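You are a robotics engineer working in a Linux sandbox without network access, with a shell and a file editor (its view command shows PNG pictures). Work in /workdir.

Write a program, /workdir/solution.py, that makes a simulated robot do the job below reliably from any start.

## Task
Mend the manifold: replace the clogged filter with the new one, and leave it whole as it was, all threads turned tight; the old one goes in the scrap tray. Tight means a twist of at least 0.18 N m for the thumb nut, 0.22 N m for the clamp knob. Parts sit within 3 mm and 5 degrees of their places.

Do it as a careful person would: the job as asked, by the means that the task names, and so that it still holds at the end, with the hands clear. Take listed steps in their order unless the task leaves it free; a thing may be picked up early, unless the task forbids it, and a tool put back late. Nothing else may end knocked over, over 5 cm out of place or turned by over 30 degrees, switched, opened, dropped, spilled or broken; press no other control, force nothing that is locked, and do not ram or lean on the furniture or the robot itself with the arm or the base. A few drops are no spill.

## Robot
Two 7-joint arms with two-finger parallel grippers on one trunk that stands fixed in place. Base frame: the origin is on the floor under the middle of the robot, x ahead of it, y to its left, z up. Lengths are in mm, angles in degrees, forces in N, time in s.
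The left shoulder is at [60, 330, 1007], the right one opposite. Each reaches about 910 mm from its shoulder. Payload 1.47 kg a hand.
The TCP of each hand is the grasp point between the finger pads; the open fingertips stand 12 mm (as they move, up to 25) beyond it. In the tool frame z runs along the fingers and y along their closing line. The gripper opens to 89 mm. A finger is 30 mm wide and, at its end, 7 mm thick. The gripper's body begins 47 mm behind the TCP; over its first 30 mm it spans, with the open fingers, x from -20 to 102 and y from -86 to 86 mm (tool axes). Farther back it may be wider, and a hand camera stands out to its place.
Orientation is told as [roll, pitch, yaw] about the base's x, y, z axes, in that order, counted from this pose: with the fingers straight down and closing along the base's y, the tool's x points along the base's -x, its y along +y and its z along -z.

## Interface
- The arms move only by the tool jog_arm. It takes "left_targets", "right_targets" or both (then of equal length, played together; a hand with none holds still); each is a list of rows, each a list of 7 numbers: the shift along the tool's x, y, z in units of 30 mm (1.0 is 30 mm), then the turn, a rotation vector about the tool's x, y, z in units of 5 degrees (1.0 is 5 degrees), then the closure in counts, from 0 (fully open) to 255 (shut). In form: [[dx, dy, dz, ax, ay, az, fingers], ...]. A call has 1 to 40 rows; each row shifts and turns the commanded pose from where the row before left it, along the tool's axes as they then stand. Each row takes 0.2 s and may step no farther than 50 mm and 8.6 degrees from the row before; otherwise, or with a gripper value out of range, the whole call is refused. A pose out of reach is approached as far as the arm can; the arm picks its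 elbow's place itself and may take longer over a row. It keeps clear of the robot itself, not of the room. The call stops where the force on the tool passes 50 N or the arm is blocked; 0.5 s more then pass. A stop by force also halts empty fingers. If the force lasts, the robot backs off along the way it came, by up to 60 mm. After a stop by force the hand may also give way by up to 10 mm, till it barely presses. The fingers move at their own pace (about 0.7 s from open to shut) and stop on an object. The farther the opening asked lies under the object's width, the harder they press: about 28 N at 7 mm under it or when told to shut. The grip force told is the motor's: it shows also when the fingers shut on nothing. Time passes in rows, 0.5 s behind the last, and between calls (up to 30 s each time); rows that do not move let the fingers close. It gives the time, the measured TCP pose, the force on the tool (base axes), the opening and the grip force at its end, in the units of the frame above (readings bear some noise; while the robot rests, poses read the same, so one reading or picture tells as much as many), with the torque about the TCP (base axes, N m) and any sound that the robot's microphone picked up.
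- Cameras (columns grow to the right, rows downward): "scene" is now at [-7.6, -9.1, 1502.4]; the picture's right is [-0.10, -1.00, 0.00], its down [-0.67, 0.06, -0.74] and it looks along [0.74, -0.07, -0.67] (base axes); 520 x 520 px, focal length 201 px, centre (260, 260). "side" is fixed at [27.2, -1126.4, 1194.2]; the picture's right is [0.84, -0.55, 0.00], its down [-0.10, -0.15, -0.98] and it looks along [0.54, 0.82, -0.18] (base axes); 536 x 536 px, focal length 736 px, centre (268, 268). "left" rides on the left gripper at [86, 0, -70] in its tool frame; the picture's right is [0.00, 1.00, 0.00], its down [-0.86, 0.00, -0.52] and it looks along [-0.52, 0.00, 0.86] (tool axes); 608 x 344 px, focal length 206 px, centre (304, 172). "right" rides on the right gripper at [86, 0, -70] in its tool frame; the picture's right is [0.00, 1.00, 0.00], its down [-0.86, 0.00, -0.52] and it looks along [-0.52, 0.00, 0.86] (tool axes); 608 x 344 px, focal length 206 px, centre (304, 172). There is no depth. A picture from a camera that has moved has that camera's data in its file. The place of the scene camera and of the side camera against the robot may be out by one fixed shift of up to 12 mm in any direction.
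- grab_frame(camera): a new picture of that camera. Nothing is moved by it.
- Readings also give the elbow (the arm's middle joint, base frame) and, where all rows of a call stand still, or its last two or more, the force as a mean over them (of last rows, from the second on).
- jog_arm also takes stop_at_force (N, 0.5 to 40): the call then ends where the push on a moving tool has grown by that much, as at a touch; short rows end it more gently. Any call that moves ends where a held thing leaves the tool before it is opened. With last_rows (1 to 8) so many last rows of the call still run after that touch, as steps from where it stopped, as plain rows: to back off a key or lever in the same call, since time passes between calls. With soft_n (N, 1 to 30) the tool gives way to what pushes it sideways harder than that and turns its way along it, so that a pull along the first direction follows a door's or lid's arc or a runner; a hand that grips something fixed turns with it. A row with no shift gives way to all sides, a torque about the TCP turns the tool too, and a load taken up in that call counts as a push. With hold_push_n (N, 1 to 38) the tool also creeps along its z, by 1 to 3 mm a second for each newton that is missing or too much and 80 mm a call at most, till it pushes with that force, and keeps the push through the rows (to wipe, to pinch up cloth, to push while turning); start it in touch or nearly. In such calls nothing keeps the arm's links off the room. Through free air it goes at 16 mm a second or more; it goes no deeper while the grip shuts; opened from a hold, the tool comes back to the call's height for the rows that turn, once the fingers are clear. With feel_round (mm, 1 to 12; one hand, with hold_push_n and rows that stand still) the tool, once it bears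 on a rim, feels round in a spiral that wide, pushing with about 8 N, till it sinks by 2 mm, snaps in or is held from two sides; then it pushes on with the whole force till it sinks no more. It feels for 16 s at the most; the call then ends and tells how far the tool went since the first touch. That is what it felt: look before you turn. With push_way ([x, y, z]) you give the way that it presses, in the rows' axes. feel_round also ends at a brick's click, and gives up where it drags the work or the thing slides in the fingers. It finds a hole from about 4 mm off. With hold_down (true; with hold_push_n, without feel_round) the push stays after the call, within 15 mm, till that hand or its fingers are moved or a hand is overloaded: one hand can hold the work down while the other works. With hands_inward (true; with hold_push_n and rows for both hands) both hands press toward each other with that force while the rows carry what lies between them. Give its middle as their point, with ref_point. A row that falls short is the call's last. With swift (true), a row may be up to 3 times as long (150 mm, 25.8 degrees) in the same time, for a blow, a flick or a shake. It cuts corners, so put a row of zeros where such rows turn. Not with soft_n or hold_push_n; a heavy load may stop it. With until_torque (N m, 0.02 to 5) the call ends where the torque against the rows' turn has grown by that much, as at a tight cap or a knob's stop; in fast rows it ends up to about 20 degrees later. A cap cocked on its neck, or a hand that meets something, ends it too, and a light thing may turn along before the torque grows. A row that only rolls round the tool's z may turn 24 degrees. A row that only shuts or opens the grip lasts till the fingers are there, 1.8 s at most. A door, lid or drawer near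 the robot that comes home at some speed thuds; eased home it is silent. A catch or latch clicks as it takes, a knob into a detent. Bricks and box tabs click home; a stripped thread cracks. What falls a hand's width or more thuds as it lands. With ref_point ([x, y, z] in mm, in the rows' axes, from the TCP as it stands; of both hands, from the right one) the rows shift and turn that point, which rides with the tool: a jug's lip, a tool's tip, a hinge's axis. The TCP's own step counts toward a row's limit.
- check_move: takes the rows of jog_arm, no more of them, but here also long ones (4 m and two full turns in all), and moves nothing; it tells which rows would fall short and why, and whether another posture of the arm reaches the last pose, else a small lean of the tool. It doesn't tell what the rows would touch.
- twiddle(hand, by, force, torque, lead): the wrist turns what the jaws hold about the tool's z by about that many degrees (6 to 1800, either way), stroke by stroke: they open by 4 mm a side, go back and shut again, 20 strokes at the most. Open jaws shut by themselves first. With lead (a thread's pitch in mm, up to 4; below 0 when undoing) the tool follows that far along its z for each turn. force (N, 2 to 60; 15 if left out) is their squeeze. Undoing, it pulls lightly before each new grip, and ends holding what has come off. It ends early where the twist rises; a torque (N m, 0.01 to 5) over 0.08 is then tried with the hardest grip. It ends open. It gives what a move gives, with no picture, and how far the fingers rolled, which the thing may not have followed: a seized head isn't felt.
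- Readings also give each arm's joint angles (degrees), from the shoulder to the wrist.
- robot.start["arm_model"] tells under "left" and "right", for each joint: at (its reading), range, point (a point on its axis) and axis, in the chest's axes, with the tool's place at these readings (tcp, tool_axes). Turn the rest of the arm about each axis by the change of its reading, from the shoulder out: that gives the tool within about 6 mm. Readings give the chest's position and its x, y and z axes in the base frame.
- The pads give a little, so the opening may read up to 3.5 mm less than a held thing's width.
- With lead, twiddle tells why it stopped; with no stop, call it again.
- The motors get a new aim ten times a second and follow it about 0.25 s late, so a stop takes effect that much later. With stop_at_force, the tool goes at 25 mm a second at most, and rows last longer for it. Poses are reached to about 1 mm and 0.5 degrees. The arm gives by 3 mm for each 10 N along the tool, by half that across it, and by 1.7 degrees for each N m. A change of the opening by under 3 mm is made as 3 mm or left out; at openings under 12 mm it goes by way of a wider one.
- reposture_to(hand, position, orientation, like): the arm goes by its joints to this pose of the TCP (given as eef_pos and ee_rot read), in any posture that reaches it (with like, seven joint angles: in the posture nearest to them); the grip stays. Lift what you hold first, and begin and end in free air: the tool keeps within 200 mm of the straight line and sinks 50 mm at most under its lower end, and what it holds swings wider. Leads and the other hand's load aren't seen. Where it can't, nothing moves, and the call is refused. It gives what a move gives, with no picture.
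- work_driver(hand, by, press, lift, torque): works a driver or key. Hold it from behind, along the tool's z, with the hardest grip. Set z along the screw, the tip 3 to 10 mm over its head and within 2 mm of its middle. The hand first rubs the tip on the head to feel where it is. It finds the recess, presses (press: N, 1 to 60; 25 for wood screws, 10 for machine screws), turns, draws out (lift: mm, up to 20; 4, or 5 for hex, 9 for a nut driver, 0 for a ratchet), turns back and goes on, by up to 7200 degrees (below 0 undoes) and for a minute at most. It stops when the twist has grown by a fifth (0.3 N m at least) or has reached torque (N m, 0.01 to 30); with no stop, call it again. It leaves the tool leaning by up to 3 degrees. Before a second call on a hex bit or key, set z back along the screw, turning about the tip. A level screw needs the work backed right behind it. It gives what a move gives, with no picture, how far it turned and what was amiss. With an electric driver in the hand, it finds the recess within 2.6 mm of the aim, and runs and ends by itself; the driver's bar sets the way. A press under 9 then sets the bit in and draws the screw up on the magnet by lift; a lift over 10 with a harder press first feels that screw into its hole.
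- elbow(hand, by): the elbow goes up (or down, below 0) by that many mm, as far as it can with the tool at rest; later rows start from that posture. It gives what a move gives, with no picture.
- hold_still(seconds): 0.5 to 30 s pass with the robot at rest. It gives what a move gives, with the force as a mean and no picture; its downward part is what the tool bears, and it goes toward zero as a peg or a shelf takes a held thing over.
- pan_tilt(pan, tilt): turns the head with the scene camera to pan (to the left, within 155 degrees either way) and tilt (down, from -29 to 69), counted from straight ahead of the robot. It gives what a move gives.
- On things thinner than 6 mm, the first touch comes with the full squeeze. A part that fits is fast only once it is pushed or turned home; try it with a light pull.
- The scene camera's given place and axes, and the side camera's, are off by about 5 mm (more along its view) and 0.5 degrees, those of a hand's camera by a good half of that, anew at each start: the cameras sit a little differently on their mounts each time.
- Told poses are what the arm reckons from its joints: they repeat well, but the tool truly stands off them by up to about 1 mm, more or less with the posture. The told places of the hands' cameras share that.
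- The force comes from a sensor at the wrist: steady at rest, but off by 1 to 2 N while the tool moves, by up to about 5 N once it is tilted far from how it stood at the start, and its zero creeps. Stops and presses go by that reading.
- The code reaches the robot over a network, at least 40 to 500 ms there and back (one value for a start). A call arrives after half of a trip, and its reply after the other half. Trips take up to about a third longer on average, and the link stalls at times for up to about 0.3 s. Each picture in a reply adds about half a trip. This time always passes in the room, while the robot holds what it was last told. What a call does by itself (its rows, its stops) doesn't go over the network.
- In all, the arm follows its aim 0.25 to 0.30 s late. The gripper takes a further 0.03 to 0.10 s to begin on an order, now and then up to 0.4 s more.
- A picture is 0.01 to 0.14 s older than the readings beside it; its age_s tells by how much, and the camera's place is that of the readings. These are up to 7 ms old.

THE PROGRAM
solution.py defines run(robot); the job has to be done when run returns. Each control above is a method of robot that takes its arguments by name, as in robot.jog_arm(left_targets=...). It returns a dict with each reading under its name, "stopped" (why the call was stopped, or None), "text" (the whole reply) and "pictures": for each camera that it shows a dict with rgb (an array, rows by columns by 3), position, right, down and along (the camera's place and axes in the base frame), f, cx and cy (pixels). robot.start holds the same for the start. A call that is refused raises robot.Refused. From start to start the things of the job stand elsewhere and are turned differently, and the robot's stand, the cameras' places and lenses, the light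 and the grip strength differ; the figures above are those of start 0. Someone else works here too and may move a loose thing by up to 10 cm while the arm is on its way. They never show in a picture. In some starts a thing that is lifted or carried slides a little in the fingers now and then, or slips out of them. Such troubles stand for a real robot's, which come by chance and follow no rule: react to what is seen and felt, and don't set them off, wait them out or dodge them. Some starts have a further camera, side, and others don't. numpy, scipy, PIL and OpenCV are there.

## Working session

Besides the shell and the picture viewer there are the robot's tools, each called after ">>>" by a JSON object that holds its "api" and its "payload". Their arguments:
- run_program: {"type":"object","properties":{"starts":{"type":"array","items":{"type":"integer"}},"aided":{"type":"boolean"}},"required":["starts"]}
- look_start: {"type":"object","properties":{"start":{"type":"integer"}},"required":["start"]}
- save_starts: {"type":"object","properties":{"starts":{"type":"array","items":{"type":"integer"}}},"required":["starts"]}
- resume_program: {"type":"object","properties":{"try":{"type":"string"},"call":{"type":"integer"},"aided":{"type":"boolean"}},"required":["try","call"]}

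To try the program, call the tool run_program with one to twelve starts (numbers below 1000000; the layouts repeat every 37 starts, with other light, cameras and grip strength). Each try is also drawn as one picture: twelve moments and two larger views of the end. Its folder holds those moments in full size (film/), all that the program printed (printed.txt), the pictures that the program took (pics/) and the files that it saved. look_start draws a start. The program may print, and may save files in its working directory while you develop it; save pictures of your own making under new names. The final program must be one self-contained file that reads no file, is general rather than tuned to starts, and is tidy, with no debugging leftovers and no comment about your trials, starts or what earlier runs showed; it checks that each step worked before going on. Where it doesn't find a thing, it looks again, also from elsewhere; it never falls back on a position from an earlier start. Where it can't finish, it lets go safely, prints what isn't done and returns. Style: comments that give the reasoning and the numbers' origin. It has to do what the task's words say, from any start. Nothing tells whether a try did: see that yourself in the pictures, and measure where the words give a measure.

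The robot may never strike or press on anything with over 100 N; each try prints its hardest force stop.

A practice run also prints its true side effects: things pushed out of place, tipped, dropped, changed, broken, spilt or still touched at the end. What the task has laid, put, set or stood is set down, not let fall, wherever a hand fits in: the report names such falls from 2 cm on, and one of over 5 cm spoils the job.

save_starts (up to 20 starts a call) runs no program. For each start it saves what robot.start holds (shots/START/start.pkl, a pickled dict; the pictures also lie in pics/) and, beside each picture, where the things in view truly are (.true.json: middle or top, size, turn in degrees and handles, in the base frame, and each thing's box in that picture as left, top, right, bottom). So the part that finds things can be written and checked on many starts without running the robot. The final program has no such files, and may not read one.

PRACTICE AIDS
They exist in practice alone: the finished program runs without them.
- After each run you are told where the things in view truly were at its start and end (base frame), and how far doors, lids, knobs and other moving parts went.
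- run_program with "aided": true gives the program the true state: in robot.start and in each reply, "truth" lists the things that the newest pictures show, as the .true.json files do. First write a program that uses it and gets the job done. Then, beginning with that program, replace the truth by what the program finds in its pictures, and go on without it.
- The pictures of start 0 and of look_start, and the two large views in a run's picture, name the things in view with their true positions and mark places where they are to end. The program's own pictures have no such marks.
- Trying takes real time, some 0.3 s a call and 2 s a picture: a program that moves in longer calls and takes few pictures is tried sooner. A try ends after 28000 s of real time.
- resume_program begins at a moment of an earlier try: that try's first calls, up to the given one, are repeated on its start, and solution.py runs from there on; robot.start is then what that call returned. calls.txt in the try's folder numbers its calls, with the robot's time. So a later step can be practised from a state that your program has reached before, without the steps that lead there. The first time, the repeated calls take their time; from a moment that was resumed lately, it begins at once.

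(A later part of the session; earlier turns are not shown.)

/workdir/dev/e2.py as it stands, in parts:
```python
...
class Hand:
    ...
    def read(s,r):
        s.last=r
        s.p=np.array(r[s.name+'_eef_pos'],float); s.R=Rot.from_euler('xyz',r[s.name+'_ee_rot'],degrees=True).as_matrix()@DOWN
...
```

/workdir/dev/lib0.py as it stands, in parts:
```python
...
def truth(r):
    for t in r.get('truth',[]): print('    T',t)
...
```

View /workdir/dev/m.png

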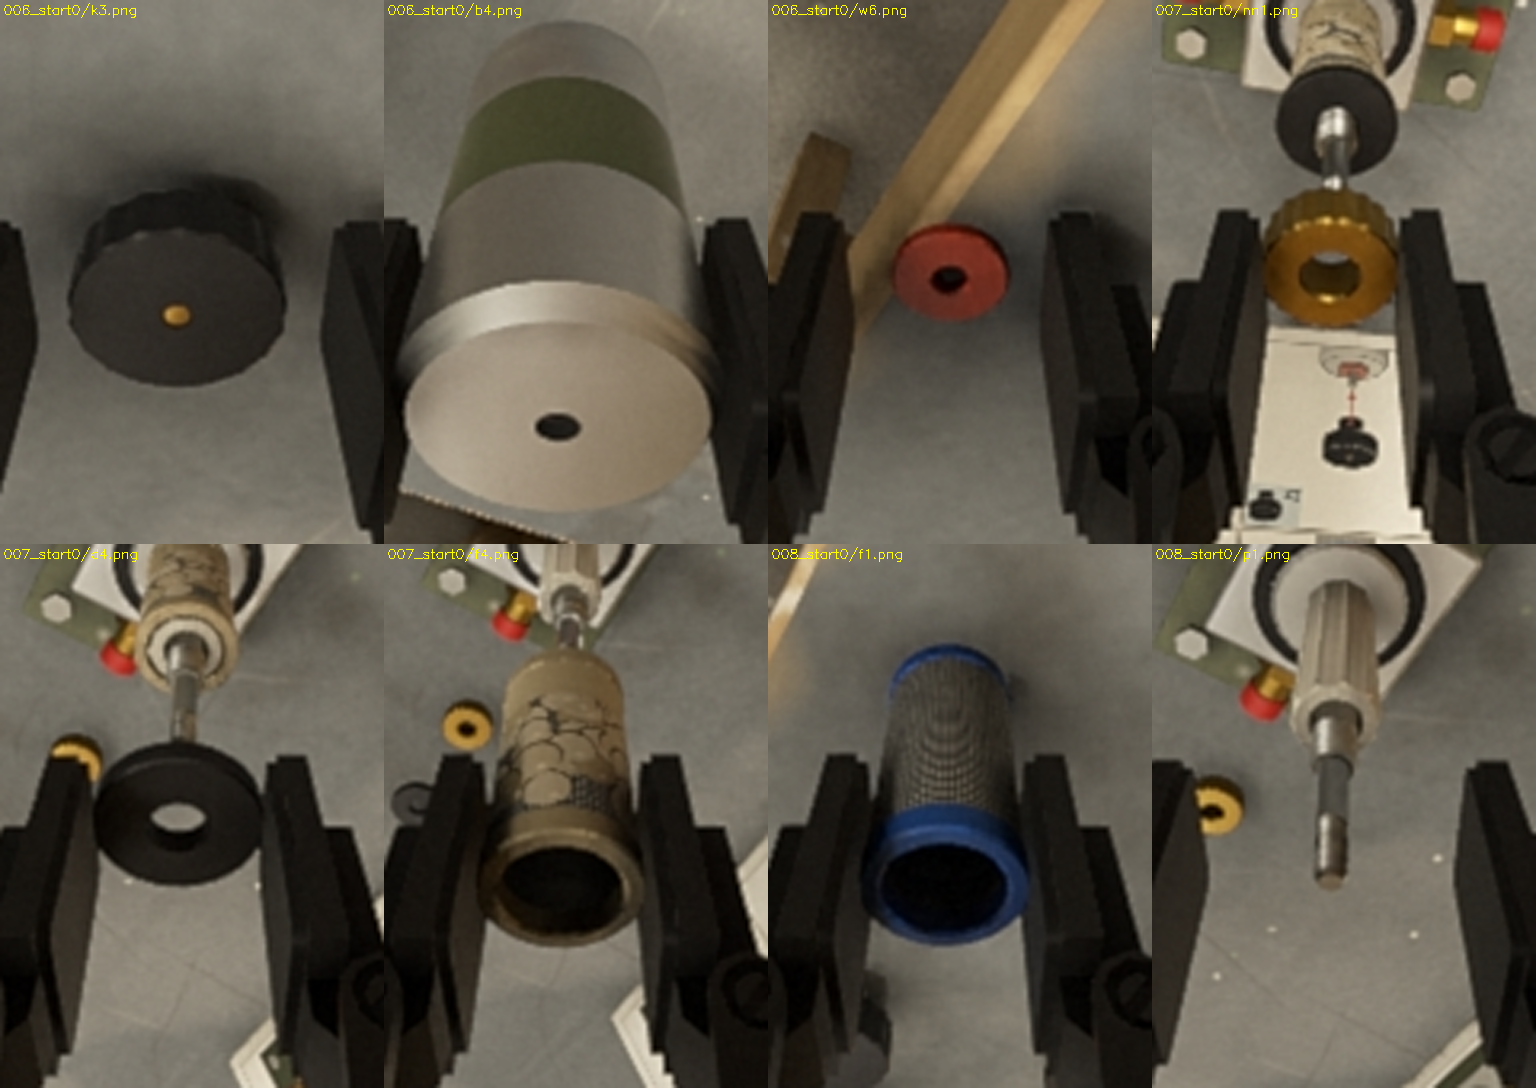

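```bash
cd /workdir; cat > dev/prof.py <<'EOF'
import numpy as np, cv2, pickle
from scipy.spatial.transform import Rotation as Rot
from scipy.ndimage import map_coordinates as mc
from scipy.optimize import minimize
from scipy.signal import find_peaks
np.set_printoptions(precision=2,suppress=True,linewidth=160)
X=np.array([2.77,0.06,0.73,0.13,-0.15,-0.15])
class V:
    def __init__(s,f):
        d=pickle.load(open(f,'rb')); p=d['pic']; s.truth={t['name']:t for t in d['read']['truth']}
        Rc=np.array([p['right'],p['down'],p['along']]).T; s.c=p['position']+Rc@X[:3]; s.R=Rc@Rot.from_rotvec(X[3:],degrees=True).as_matrix()
        s.L=cv2.GaussianBlur(np.log(p['rgb'].astype(np.float32)+15),(0,0),0.6)
    def pr(s,P):
        q=(P-s.c)@s.R; return q[...,:2]/q[...,2:]*205.9+[303.5,171.5]
    def at(s,uv): return np.stack([mc(s.L[...,k],[uv[...,1],uv[...,0]],order=1) for k in range(3)],-1)
    def rim(s,xy,r,z,half=False):
        a=np.linspace(0,2*np.pi,64,endpoint=False)
        if half: a=np.arctan2(*(s.c[:2]-xy)[::-1])+np.linspace(-1,1,30)
        P=lambda a:np.c_[xy[0]+r*np.cos(a),xy[1]+r*np.sin(a),z+0*a]
        uv=s.pr(P(a)); t=s.pr(P(a+.01))-uv; t/=np.linalg.norm(t,axis=1)[:,None]; n=t[:,::-1]*[1,-1]
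        return np.linalg.norm(s.at(uv+.6*n)-s.at(uv-.6*n),axis=1).mean()
for f,name,rin,R,H in (('006_start0/k4','clamp knob',2.2,19,25),('006_start0/k3','clamp knob',2.2,19,25),('006_start0/w7','fiber washer',3.5,11,4),('006_start0/w6','fiber washer',3.5,11,4),('006_start0/b5','filter bowl',3.5,25.5,94),('007_start0/nn2','thumb nut',5.5,13,11),('007_start0/d5','end disc',5.5,16,6),('008_start0/f0','new filter',10.5,14,60),('008_start0/f1','new filter',10.5,14,60)):
    v=V('runs/'+f+'.pkl'); t=v.truth[name]; c=np.array(t['centre'][:2]); z=740+H
    g=[(v.rim(c+[i,j],rin,z)+v.rim(c+[i,j],R if R<25 else 22,z),i,j) for i in np.arange(-3,3.1,.3) for j in np.arange(-3,3.1,.3)]
    c2=c+max(g)[1:]
    rs=np.arange(1,R+3,.1); e=np.array([v.rim(c2,r,z) for r in rs]); pk=find_peaks(e,prominence=.03)[0]
    print(f,name,'off',c2-c,'top rims',[(round(rs[k],1),round(e[k],2)) for k in pk])
    hs=np.arange(-3,H+3,.2); e=np.array([v.rim(c2,R,740+h,True) for h in hs]); pk=find_peaks(e,prominence=.04)[0]
    print('     wall rims',[(round(hs[k],1),round(e[k],2)) for k in pk])
EOF
python3 dev/prof.py | sed 's/np.float64//g;s/np.float32//g;s/[()]//g'
```

```text
006_start0/k4 clamp knob off [ 0.3 -0.6] top rims [2.1, 0.59, 19.0, 0.44]
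     wall rims [3.4, 0.16, 14.2, 0.43, 25.2, 0.26]
006_start0/k3 clamp knob off [ 0.3 -0.9] top rims [2.2, 0.72, 19.2, 0.5]
     wall rims [7.0, 0.15, 14.2, 0.27, 24.8, 0.3]
006_start0/w7 fiber washer off [ 0.6 -0.6] top rims [1.6, 0.4, 3.2, 0.75, 10.8, 0.33, 12.3, 0.3]
     wall rims [1.0, 0.65, 4.4, 0.41]
006_start0/w6 fiber washer off [ 0.6 -0.9] top rims [3.3, 0.96, 11.1, 0.32]
     wall rims [1.0, 0.68, 3.6, 0.54]
006_start0/b5 filter bowl off [ 0.6 -0.6] top rims [2.9, 1.11, 22.4, 0.28, 26.9, 0.07]
     wall rims [30.0, 0.32, 61.4, 0.31, 90.4, 0.21]
007_start0/nn2 thumb nut off [ 0.3 -0.6] top rims [5.2, 1.03, 13.1, 0.34]
     wall rims [1.0, 0.55, 10.2, 0.49]
007_start0/d5 end disc off [-0.3 -0.6] top rims [2.9, 0.39, 5.4, 0.44, 16.0, 0.43, 17.6, 0.31]
     wall rims [2.2, 0.96, 6.0, 0.46]
008_start0/f0 new filter off [ 0.3 -0.6] top rims [10.4, 1.03, 14.1, 0.37]
     wall rims [-0.6, 0.46, 8.4, 0.18, 54.8, 0.33, 59.0, 0.28]
008_start0/f1 new filter off [ 0.6 -1.2] top rims [10.5, 0.89, 14.1, 0.46]
     wall rims [0.0, 0.6, 4.0, 0.3, 54.4, 0.29, 59.2, 0.42]
```

```bash
mkdir -p /workdir/src; cd /workdir; cat > src/a_head.py <<'EOF'
"""Mend the manifold: take its stack off the post, swap the filter, build it up again.

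The stack is, from the top: clamp knob, fiber washer, bowl, thumb nut, end disc, filter.
Everything is found with the hand cameras and confirmed by touch or by a second look.
Lengths are in mm, angles in degrees, forces in N and torques in N m.
"""
from collections import namedtuple

import cv2
import numpy as np
from scipy.ndimage import map_coordinates
from scipy.optimize import least_squares
from scipy.spatial.transform import Rotation

UP = np.array([0.0, 0.0, 1.0])


class Trouble(Exception):
    """A step has failed and cannot be made good."""


class Dropped(Exception):
    """The carried part has left the fingers."""


# ---------------------------------------------------------------------------------------
# The parts. All are round, so a few measures taken from close pictures describe them.
#   seat:    height of the foot above the bench when the part is in its place
#   bite:    how far below its top the fingertips take it (flat parts: all but 0.5 mm)
#   rims:    its visible circles, as (radius, height, end face +1/-1/0, lies on the wall)
#   patches: its coloured rings, as (radius, height, end face or 0 for the wall, colour);
#            the first one's colour is what the part is searched for by
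#   wall:    heights between which it has its full radius
Part = namedtuple("Part", "name radius height seat bite rims patches wall")


def ring(name, radius, bore, height, seat, bite, colour, band=None):
    """A part that is alike at both ends; band is the height of its coloured end rings."""
    rims = [(r, h, face, r == radius) for r in (radius, bore)
            for h, face in ((height, 1), (0, -1))]
    patches = [((radius + bore) / 2, h, face, colour) for h, face in ((height, 1), (0, -1))]
    if band:
        rims += [(radius, band, 0, True), (radius, height - band, 0, True)]
    inset = (band or height) / 2
    patches += [(radius, inset, 0, colour), (radius, height - inset, 0, colour)]
    return Part(name, radius, height, seat, bite, tuple(rims), tuple(patches), (0, height))


KNOB = Part("clamp knob", 19, 25, 142, 15,
            ((19, 25, 1, True), (19, 14, -1, True), (2.2, 25, 1, False), (8, 0, -1, False)),
            ((12, 25, 1, "black"), (0.6, 25, 1, "brass"), (19, 20, 0, "black"),
             (14, 14, -1, "black")), (14, 25))
BOWL = Part("filter bowl", 25.5, 94, 44, 32,
            ((22.5, 94, 1, False), (3.1, 94, 1, False), (25.5, 90.5, 0, True),
             (25.5, 61, 0, True), (25.5, 30, 0, True), (25.5, 0, -1, True)),
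            ((25.5, 38, 0, "green"), (25.5, 53, 0, "green"), (1, 94, 1, "black")), (0, 90))
WASHER = ring("fiber washer", 11, 3.3, 4, 138, 3.5, "red")
NUT = ring("thumb nut", 13, 5.2, 11, 114, 9, "brass")
DISC = ring("end disc", 16, 5.4, 6, 108, 5.5, "black")
OLD_FILTER = ring("clogged filter", 14, 10.4, 60, 48, 20, "beige", band=5)
NEW_FILTER = ring("new filter", 14, 10.4, 60, 48, 20, "blue", band=5)

STACK_TOP = KNOB.seat + KNOB.height
ROD_TOP = 155           # tip of the post above the bench
TRAY_SIZE = (150, 110)
TRAY_RIM, TRAY_FLOOR = 30, 4

# Where a part is: the middle of its foot, and the direction from there to its top.
Place = namedtuple("Place", "foot axis")


def unit(vector):
    return vector / np.linalg.norm(vector, axis=-1, keepdims=True)


def heading(angle):
    """The level direction at this angle from the base's x."""
    return np.array([np.cos(np.radians(angle)), np.sin(np.radians(angle)), 0.0])


def apart(a, b):
    """Distance of two points as seen from above."""
    return np.hypot(a[..., 0] - b[..., 0], a[..., 1] - b[..., 1])


def middle(part, place):
    return place.foot + place.axis * part.height / 2


EOF
cat > src/b_vision.py <<'EOF'
# ---------------------------------------------------------------------------------------
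# Seeing

def ramp(value, low, high):
    return np.clip((value - low) / (high - low), 0, 1)


def sample(image, pixels):
    """The image's values at these (column, row) places; 0 outside the picture."""
    return map_coordinates(image, [pixels[..., 1], pixels[..., 0]], order=1)


class View:
    """A picture of a hand camera, with the edge and colour maps that parts are matched to."""

    def __init__(self, picture, hand):
        self.f = picture["f"]
        self.centre = np.array([picture["cx"], picture["cy"]]) - 0.5
        self.hand, self.p, self.R = hand, hand.p, hand.R
        self.mount(hand.camera_error)
        self.free = self.outside_gripper(picture["rgb"].shape[:2], hand.opening)

        # Most of any picture is the grey bench, so its median cancels light and colour cast.
        rgb = cv2.GaussianBlur(picture["rgb"].astype(np.float32), (0, 0), 0.7)
        rgb /= np.median(rgb[self.free > 0], axis=0)
        self.rgb = rgb
        # Logarithms make edges and hues the same in light and shade; the 0.1 hides grain.
        log = np.log(rgb + 0.1)
        dx = cv2.Sobel(log, cv2.CV_32F, 1, 0, ksize=1) / 2
        dy = cv2.Sobel(log, cv2.CV_32F, 0, 1, ksize=1) / 2
        xx, xy, yy = (dx * dx).sum(2), (dx * dy).sum(2), (dy * dy).sum(2)
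        self.gradients = xx + yy, xx - yy, 2 * xy

        red, blue = log[..., 0] - log[..., 1], log[..., 2] - log[..., 1]
        self.grey = rgb.mean(2)
        around = cv2.blur(self.grey * self.free, (81, 81)) / (cv2.blur(self.free, (81, 81)) + 1e-3)
        self.colours = {
            "red": ramp(red, 0.3, 0.55),
            "brass": ramp(-blue, 0.25, 0.5) * ramp(red, 0, 0.1) * ramp(-red, -0.6, -0.45),
            "beige": ramp(red - blue, 0.12, 0.25) * ramp(blue, -0.65, -0.45) * ramp(-red, -0.35, -0.25),
            "green": ramp(-blue, 0.08, 0.2) * ramp(-red, 0, 0.06),
            "blue": ramp(blue - red, 0.25, 0.55),
            "black": ramp(-self.grey / np.maximum(around, 0.5), -0.85, -0.65)
            * ramp(-np.hypot(red, blue), -0.35, -0.2),
        }

    def mount(self, error):
        """Place the camera, given its shift and turn (six numbers) from the told mount."""
        axes = self.R @ self.hand.camera_axes
        self.eye = self.p + self.R @ self.hand.camera_at + axes @ error[:3]
        self.axes = axes @ Rotation.from_rotvec(error[3:], degrees=True).as_matrix()

    def project(self, points):
        seen = (points - self.eye) @ self.axes
        return seen[..., :2] / np.maximum(seen[..., 2:], 1) * self.f + self.centre

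    def scale(self, point):
        """Pixels to the millimetre at this point."""
        return self.f / max((point - self.eye) @ self.axes[:, 2], 50)

    def outside_gripper(self, shape, opening):
        """1 where the picture shows the room, 0 on the fingers and the palm (4 mm to spare)."""
        free = np.ones(shape, np.float32)
        inner = opening / 2
        for side in (1, -1):
            corners = np.array([[x, side * y, z] for x in (-17, 17) for y, z in (
                (inner - 2, fingertip(opening) + 4), (inner + 11, fingertip(opening) + 4),
                (inner - 2, -20), (inner + 24, -12), (64, -40), (10, -40))])
            outline = self.project(self.p + corners @ self.R.T).astype(np.int32)
            cv2.fillConvexPoly(free, cv2.convexHull(outline), 0)
        free[-35:] = 0
        return free

    def from_above(self, image, xs, ys, z):
        """The image laid onto the level plane z, with rows along xs and columns along ys."""
        grid = np.stack([*np.meshgrid(xs, ys, indexing="ij"), np.full((len(xs), len(ys)), z)], -1)
        return sample(image, self.project(grid))


class Shape:
    """Points on the edges and patches of a part that one view can see at a given place."""

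    def __init__(self, view, part, place):
        self.view = view
        foot, axis = place
        across = unit(np.cross(axis, view.eye - foot + [0.01, 0.02, 0]))
        turn = np.linspace(0, 2 * np.pi, 32, endpoint=False)[:, None]
        outward = np.cos(turn) * across + np.sin(turn) * np.cross(axis, across)

        def circle(radius, height, face, wall):
            points = foot + height * axis + radius * outward
            to_eye = unit(view.eye - points)
            seen = (face * to_eye @ axis > 0.15) | (wall & ((to_eye * outward).sum(1) > 0.15))
            return points[seen], np.cross(axis, outward[seen])

        edges = [circle(*rim) for rim in part.rims]
        # The wall's two outlines lie where the sight lines graze it.
        toward = np.cross(across, axis)
        graze = min(part.radius / max((view.eye - foot) @ toward, 1e-3), 1)
        if graze < 1:
            heights = np.arange(part.wall[0] + 2, part.wall[1], 6)[:, None]
            for side in (1, -1):
                out = graze * toward + side * np.sqrt(1 - graze ** 2) * across
                edges.append((foot + part.radius * out + heights * axis, np.tile(axis, (len(heights), 1))))
        self.points, along = (np.concatenate(column) for column in zip(*edges))
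        run = view.project(self.points + 0.1 * along) - view.project(self.points)
        normal = np.arctan2(run[:, 0], -run[:, 1])
        self.cos, self.sin = np.cos(2 * normal), np.sin(2 * normal)
        self.patches = [(circle(r, h, face, face == 0)[0][::2], colour)
                        for r, h, face, colour in part.patches]

    def edges(self, shifts):
        """For each shift and edge point: the squared gradient, and the part of it that lies
        across the edge less the part that lies along it."""
        pixels = self.view.project(self.points + shifts[:, None])
        total, straight, slanted = (sample(g, pixels) for g in self.view.gradients)
        return total, straight * self.cos + slanted * self.sin

    def likeness(self, shifts):
        """0 to 1: edges run the right way, whatever their contrast, and the colours agree."""
        total, across = self.edges(shifts)
        outline = (across / (total + 0.03 ** 2)).mean(1)      # 0.03 a pixel is mere grain
        colours = [sample(self.view.colours[colour], self.view.project(points + shifts[:, None]))
                   for points, colour in self.patches]
        return np.sqrt(np.maximum(outline, 0) * np.concatenate(colours, 1).mean(1))

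    def sharpness(self, shifts):
        """Peaks where the model's edges lie exactly on the picture's."""
        total, across = self.edges(shifts)
        return np.sqrt(np.maximum(total + across, 0) / 2).mean(1)


def lattice(directions, span, step):
    """All shifts of up to span along one or two directions."""
    ticks = np.arange(-np.ceil(span / step), np.ceil(span / step) + 1) * step
    return np.stack(np.meshgrid(*[ticks] * len(directions)), -1).reshape(-1, len(directions)) @ directions


LEVEL = np.eye(3)[:2]
SEEN = 0.55             # likeness from which a part counts as seen


def match(view, part, place, span, directions=LEVEL):
    """Slide the part about this place until it fits the picture; gives (likeness, place)."""
    pixel = 1 / view.scale(middle(part, place))
    shifts = lattice(directions, span, 1.3 * pixel)
    foot = place.foot + shifts[Shape(view, part, place).likeness(shifts).argmax()]
    shape = Shape(view, part, Place(foot, place.axis))
    shifts = lattice(directions, 1.5 * pixel, 0.15 * pixel)
    shift = shifts[shape.sharpness(shifts).argmax()]
    return shape.likeness(shift[None])[0], Place(foot + shift, place.axis)


def spots_of(view, colour, radius, xs, ys, z, allowed):
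    """The most marked spots of this colour and size on the plane z, where allowed."""
    seen = view.from_above(view.colours[colour] * view.free, xs, ys, z)
    size = radius / (xs[1] - xs[0])
    spot = cv2.GaussianBlur(seen, (0, 0), 0.6 * size) - cv2.GaussianBlur(seen, (0, 0), 1.6 * size)
    peak = (spot == cv2.dilate(spot, np.ones((2 * int(size) + 1,) * 2))) & (spot > 0.05)
    rows, columns = np.nonzero(peak)
    points = [np.array([xs[rows[k]], ys[columns[k]], z]) for k in np.argsort(-spot[peak])]
    return [point for point in points if allowed(point)][:5]


EOF
cat > dev/sv.py <<'EOF'
import numpy as np, cv2, pickle, time, sys
exec(open('/workdir/src/a_head.py').read()+open('/workdir/src/b_vision.py').read())
np.set_printoptions(precision=2,suppress=True,linewidth=170)
def fingertip(w): return 12+np.sqrt(55**2-(w/2-8.9)**2)-42.04
class H: pass
def mk(e,opening=6.5,err=np.zeros(6)):
    h=H(); h.p,h.R=e['p'],e['R']; pic=e['pic']; h.opening=opening; h.camera_error=err
    h.camera_at=np.array([86,0,-70.]); h.camera_axes=Rotation.from_matrix(np.array([[0,-.856,-.517],[1,0,0],[0,-.517,.856]])).as_matrix()
    return View(pic,h)
EOF
cat > dev/t.py <<'EOF'
exec(open('/workdir/dev/sv.py').read())
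ims=[]
for s in (0,5,10,14,17,19,21,34):
    L=pickle.load(open(f'runs/011_start{s}/log.pkl','rb')); T={}
    for e in L:
        for t in e['truth']: T[t['name']]=t
    V=[mk(e) for e in L[:2]]
    xs,ys=np.arange(450,950,4.),np.arange(-380,380,4.)
    sc=[]
    zs=np.arange(640,860,4.)
    D=[(cv2.GaussianBlur(v.grey,(0,0),1.5)-cv2.GaussianBlur(v.grey,(0,0),6)) for v in V]
    D=[np.clip(d,-.05,.05)*cv2.erode(v.free,np.ones((15,15))) for d,v in zip(D,V)]
    for z in zs:
        a,b=[v.from_above(d,xs,ys,z) for v,d in zip(V,D)]
        sc.append((a*b).sum()/np.sqrt((a*a*(b!=0)).sum()*(b*b*(a!=0)).sum()))
    sc=np.array(sc); z=zs[sc.argmax()]
    print(s,'bench',z,sc.max().round(2),'other',sc[abs(zs-z)>24].max().round(2))
    xs,ys=np.arange(400,1000,2.),np.arange(-650,650,2.)
    for v in V:
        for part,lev in ((KNOB,z+142),(NEW_FILTER,z)):
            r=[]
            for p in spots_of(v,part.patches[0][3],part.radius,xs,ys,lev+part.patches[0][1],lambda p:True):
                sc,pl=match(v,part,Place(np.array([p[0],p[1],lev]),UP),15); r.append((round(sc,2),*np.round(pl.foot[:2]-T[part.name]['centre'][:2])))
            print('    ',part.name,np.array(sorted(r,reverse=True)).tolist())
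    if s in (19,10):
        for v in V:
            im=np.clip(v.rgb*110,0,255); im[v.free==0]+=np.array([0,60,0]); ims.append(np.clip(im,0,255).astype(np.uint8)[...,::-1])
v=mk(L[4],61.4); im=np.clip(v.rgb*110,0,255); im[v.free==0]+=np.array([0,60,0]); ims.append(np.clip(im,0,255).astype(np.uint8)[...,::-1])
ims.append((np.dstack([v.colours['black'],v.colours['green'],v.colours['brass']])*255).astype(np.uint8))
cv2.imwrite('dev/m.png',np.vstack([np.hstack(ims[i:i+2]) for i in (0,2,4)]))
EOF
time python3 dev/t.py
```

```text
0 bench 748.0 0.23 other 0.22
     clamp knob [[0.6, 5.0, 3.0], [0.45, 21.0, 154.0], [0.25, -54.0, 619.0], [0.17, -82.0, 717.0], [0.12, -60.0, 80.0]]
     new filter [[0.84, 7.0, 3.0], [0.21, 25.0, 56.0], [0.08, 387.0, 84.0]]
     clamp knob [[0.78, 0.0, -3.0], [0.31, 167.0, -208.0], [0.24, -99.0, 36.0], [0.21, 99.0, -543.0], [0.17, 209.0, 79.0]]
     new filter []
5 bench 728.0 0.22 other 0.15
     clamp knob [[0.73, -1.0, -4.0], [0.39, 252.0, 149.0], [0.36, 243.0, 75.0], [0.27, -44.0, 587.0], [0.17, 76.0, 10.0]]
     new filter [[0.82, 2.0, -4.0]]
     clamp knob [[0.73, -5.0, 7.0], [0.31, 167.0, -701.0], [0.28, 163.0, -622.0], [0.27, 285.0, -296.0], [0.18, 133.0, 67.0]]
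     new filter [[0.8, -2.0, 1.0]]
10 bench 740.0 0.57 other 0.12
     clamp knob [[0.6, 3.0, 1.0], [0.41, 19.0, 135.0], [0.27, -59.0, 610.0], [0.2, -77.0, 682.0], [0.19, 249.0, 273.0]]
     new filter [[0.22, -3.0, 82.0]]
     clamp knob [[0.7, 3.0, -4.0], [0.3, -98.0, -19.0], [0.25, 154.0, -589.0], [0.0, 147.0, -567.0], [0.0, 29.0, -91.0]]
     new filter [[0.76, 2.0, 4.0]]
14 bench 744.0 0.31 other 0.2
     clamp knob [[0.67, 2.0, 3.0], [0.35, 280.0, 145.0], [0.25, 243.0, 211.0], [0.25, -33.0, 564.0], [0.16, 282.0, 220.0]]
     new filter [[0.67, 3.0, 4.0]]
     clamp knob [[0.68, 6.0, -13.0], [0.3, 188.0, -677.0], [0.29, 38.0, -139.0], [0.26, 261.0, -228.0], [0.2, 191.0, -593.0]]
     new filter []
17 bench 740.0 0.42 other 0.17
     clamp knob [[0.6, -1.0, -10.0], [0.29, 228.0, -0.0], [0.25, -4.0, -14.0], [0.25, -67.0, 578.0], [0.16, 220.0, 248.0]]
     new filter [[0.72, 0.0, -11.0]]
     clamp knob [[0.74, -0.0, -6.0], [0.36, 17.0, -137.0], [0.27, 125.0, -602.0], [0.26, 158.0, -687.0], [0.04, 253.0, 1.0]]
     new filter [[0.79, -0.0, -5.0]]
19 bench 736.0 0.46 other 0.26
     clamp knob [[0.28, 5.0, 91.0], [0.27, -2.0, 24.0], [0.25, 225.0, 317.0], [0.19, -72.0, 693.0], [0.17, -105.0, 796.0]]
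     new filter [[0.24, -19.0, 70.0], [0.14, 102.0, 384.0]]
     clamp knob [[0.68, -1.0, -5.0], [0.28, 157.0, -75.0], [0.2, 24.0, -46.0], [0.11, 137.0, -171.0], [0.1, 150.0, 20.0]]
     new filter [[0.82, -2.0, -2.0]]
21 bench 748.0 0.35 other 0.19
     clamp knob [[0.36, 24.0, 101.0], [0.24, 241.0, 106.0], [0.24, 207.0, 139.0], [0.21, -71.0, 751.0], [0.2, -43.0, 682.0]]
     new filter []
     clamp knob [[0.3, 279.0, 44.0], [0.29, 47.0, -40.0], [0.23, 269.0, 123.0], [0.22, 164.0, -116.0], [0.09, 40.0, -274.0]]
     new filter [[0.75, 3.0, 2.0]]
34 bench 744.0 0.39 other 0.29
     clamp knob [[0.36, 167.0, -40.0], [0.34, 284.0, 148.0], [0.26, 295.0, 59.0], [0.23, -35.0, 606.0], [0.2, -60.0, 675.0]]
     new filter [[0.85, 2.0, 2.0], [0.24, 25.0, 41.0]]
     clamp knob [[0.75, 3.0, -1.0], [0.26, 171.0, -209.0], [0.25, 37.0, -102.0], [0.21, 190.0, -575.0], [0.05, 303.0, 80.0]]
     new filter []
real	0m3.530s
user	0m3.512s
sys	0m0.100s
```

View /workdir/dev/m.png

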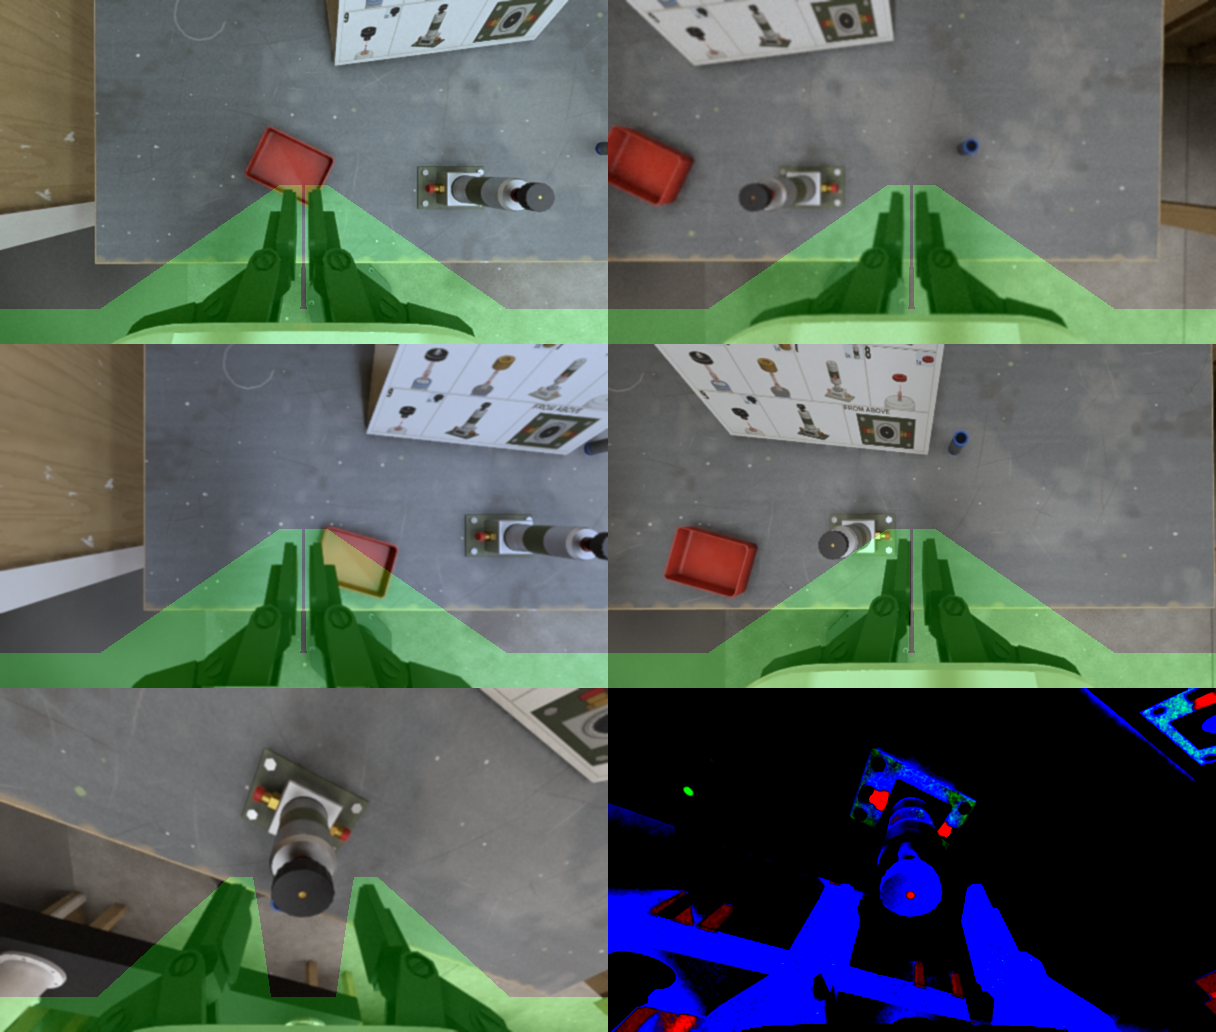

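```bash
cd /workdir; python3 - <<'EOF'
s=open('src/b_vision.py').read()
s=s.replace('''        # Most of any picture is the grey bench, so its median cancels light and colour cast.
        rgb = cv2.GaussianBlur(picture["rgb"].astype(np.float32), (0, 0), 0.7)
        rgb /= np.median(rgb[self.free > 0], axis=0)
        self.rgb = rgb
''','''        # The commonest hue is the bench's grey; dividing by it cancels light and colour cast.
        rgb = cv2.GaussianBlur(picture["rgb"].astype(np.float32), (0, 0), 0.7)
        usual = rgb[(self.free > 0) & (rgb.min(2) > 35)][::7]
        for _ in range(3):
            off = np.linalg.norm(unit(usual) - unit(np.median(usual, axis=0)), axis=1)
            usual = usual[off <= np.percentile(off, 70)]
        rgb /= np.median(usual, axis=0)
        self.rgb = rgb
''')
a=s.index('        inner = opening / 2'); b=s.index('        free[-35:] = 0')
s=s[:a]+'''        inner, tip = opening / 2, fingertip(opening)
        finger = ((inner - 2, tip + 3), (inner + 10, tip + 3), (inner - 2, -25), (inner + 20, -15))
        linkage = ((inner, -15), (inner + 20, -15), (inner / 2 + 42, -45), (5, -45))
        for side in (1, -1):
            for piece in (finger, linkage):
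                corners = np.array([[x, side * y, z] for x in (-17, 17) for y, z in piece])
                outline = self.project(self.p + corners @ self.R.T).astype(np.int32)
                cv2.fillConvexPoly(free, cv2.convexHull(outline), 0)
'''+s[b:]
open('src/b_vision.py','w').write(s)
EOF
cat > dev/t.py <<'EOF'
exec(open('/workdir/dev/sv.py').read())
ims=[]
for s in (0,5,10,14,17,19,21,34):
    L=pickle.load(open(f'runs/011_start{s}/log.pkl','rb')); T={}
    V=[mk(e) for e in L[:2]]
    xs,ys=np.arange(450,950,4.),np.arange(-380,380,4.)
    zs=np.arange(600,900,4.); out=[]
    for s1,s2,cl,sh in ((1.5,6,.05,0),(1.5,6,.05,2),(2,6,.02,2),(1,4,.02,2),(1.5,4,.01,2)):
        sc=[]
        D=[(cv2.GaussianBlur(v.grey,(0,0),s1)-cv2.GaussianBlur(v.grey,(0,0),s2)) for v in V]
        D=[np.clip(d,-cl,cl)*cv2.erode(v.free,np.ones((15,15))) for d,v in zip(D,V)]
        for z in zs:
            a,b=[v.from_above(d,xs,ys,z) for v,d in zip(V,D)]
            a-=a.mean(1,keepdims=True)*(a!=0); b-=b.mean(1,keepdims=True)*(b!=0)
            sc.append(max((np.roll(a,k,0)*b).sum() for k in range(-sh,sh+1))/np.sqrt((a*a).sum()*(b*b).sum()))
        sc=np.array(sc); z=zs[sc.argmax()]
        out.append(f'{z:.0f} {sc.max():.2f}/{sc[abs(zs-z)>24].max():.2f}')
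    print(s,out)
    if s in (19,21):
        for v in V:
            im=np.clip(v.rgb*110,0,255); im[v.free==0]+=np.array([0,60,0]); ims.append(np.clip(im,0,255).astype(np.uint8)[...,::-1])
    # band colour
    k=[t for t in L[4]['truth'] if t['name']=='clamp knob'][0]['centre']
    for i in (0,1,13):
        v=mk(L[i],61.4); c=np.array([k[0],k[1],0.]); d=v.eye-c; d[2]=0; P=c+unit(d)*25+[0,0,784+45]; uv=v.project(P); lg=np.log(np.array([sample(v.rgb[...,j],uv[None])[0] for j in range(3)])+.1); print('      band',np.exp(lg[1]).round(2),(lg[[0,2]]-lg[1]).round(2),end='')
    print()
for i in (4,5):
    v=mk(L[i],61.4); im=np.clip(v.rgb*110,0,255); im[v.free==0]+=np.array([0,60,0]); ims.append(np.clip(im,0,255).astype(np.uint8)[...,::-1])
cv2.imwrite('dev/m.png',np.vstack([np.hstack(ims[i:i+2]) for i in (0,2,4)]))
EOF
time python3 dev/t.py
```

```text
0 ['744 0.18/0.14', '748 0.34/0.14', '744 0.40/0.13', '748 0.32/0.09', '748 0.36/0.10']
      band 0.44 [ 0.05 -0.37]      band 0.61 [ 0.02 -0.28]      band 0.53 [-0.   -0.31]
5 ['732 0.16/0.08', '732 0.18/0.14', '732 0.23/0.13', '732 0.21/0.11', '732 0.24/0.11']
      band 0.53 [ 0.03 -0.32]      band 0.57 [-0.03 -0.34]      band 0.67 [-0.01 -0.28]
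10 ['740 0.42/0.06', '740 0.42/0.09', '740 0.50/0.07', '740 0.37/0.06', '740 0.42/0.07']
      band 0.41 [ 0.02 -0.37]      band 0.61 [-0.  -0.3]      band 0.5 [ 0.01 -0.3 ]
14 ['744 0.20/0.08', '744 0.20/0.12', '740 0.24/0.11', '740 0.20/0.09', '740 0.23/0.08']
      band 0.46 [ 0.02 -0.3 ]      band 0.65 [-0.02 -0.29]      band 0.64 [-0.01 -0.3 ]
17 ['740 0.32/0.10', '740 0.35/0.14', '744 0.41/0.09', '744 0.34/0.08', '744 0.39/0.08']
      band 0.56 [ 0.05 -0.17]      band 0.59 [-0.02 -0.31]      band 0.6 [-0.01 -0.32]
19 ['736 0.34/0.17', '736 0.34/0.20', '736 0.40/0.16', '732 0.35/0.14', '732 0.40/0.13']
      band 0.45 [ 0.03 -0.32]      band 0.81 [ 0.02 -0.12]      band 0.53 [-0.   -0.31]
21 ['748 0.25/0.13', '748 0.26/0.13', '748 0.35/0.12', '748 0.30/0.11', '748 0.35/0.11']
      band 0.49 [ 0.02 -0.27]      band 0.67 [-0.02 -0.27]      band 0.51 [-0.02 -0.3 ]
34 ['744 0.27/0.13', '744 0.28/0.13', '744 0.33/0.11', '740 0.26/0.08', '744 0.30/0.08']
      band 0.51 [ 0.02 -0.31]      band 0.69 [-0.02 -0.29]      band 0.5 [ 0.02 -0.3 ]
real	0m10.493s
user	0m10.541s
sys	0m0.151s
```

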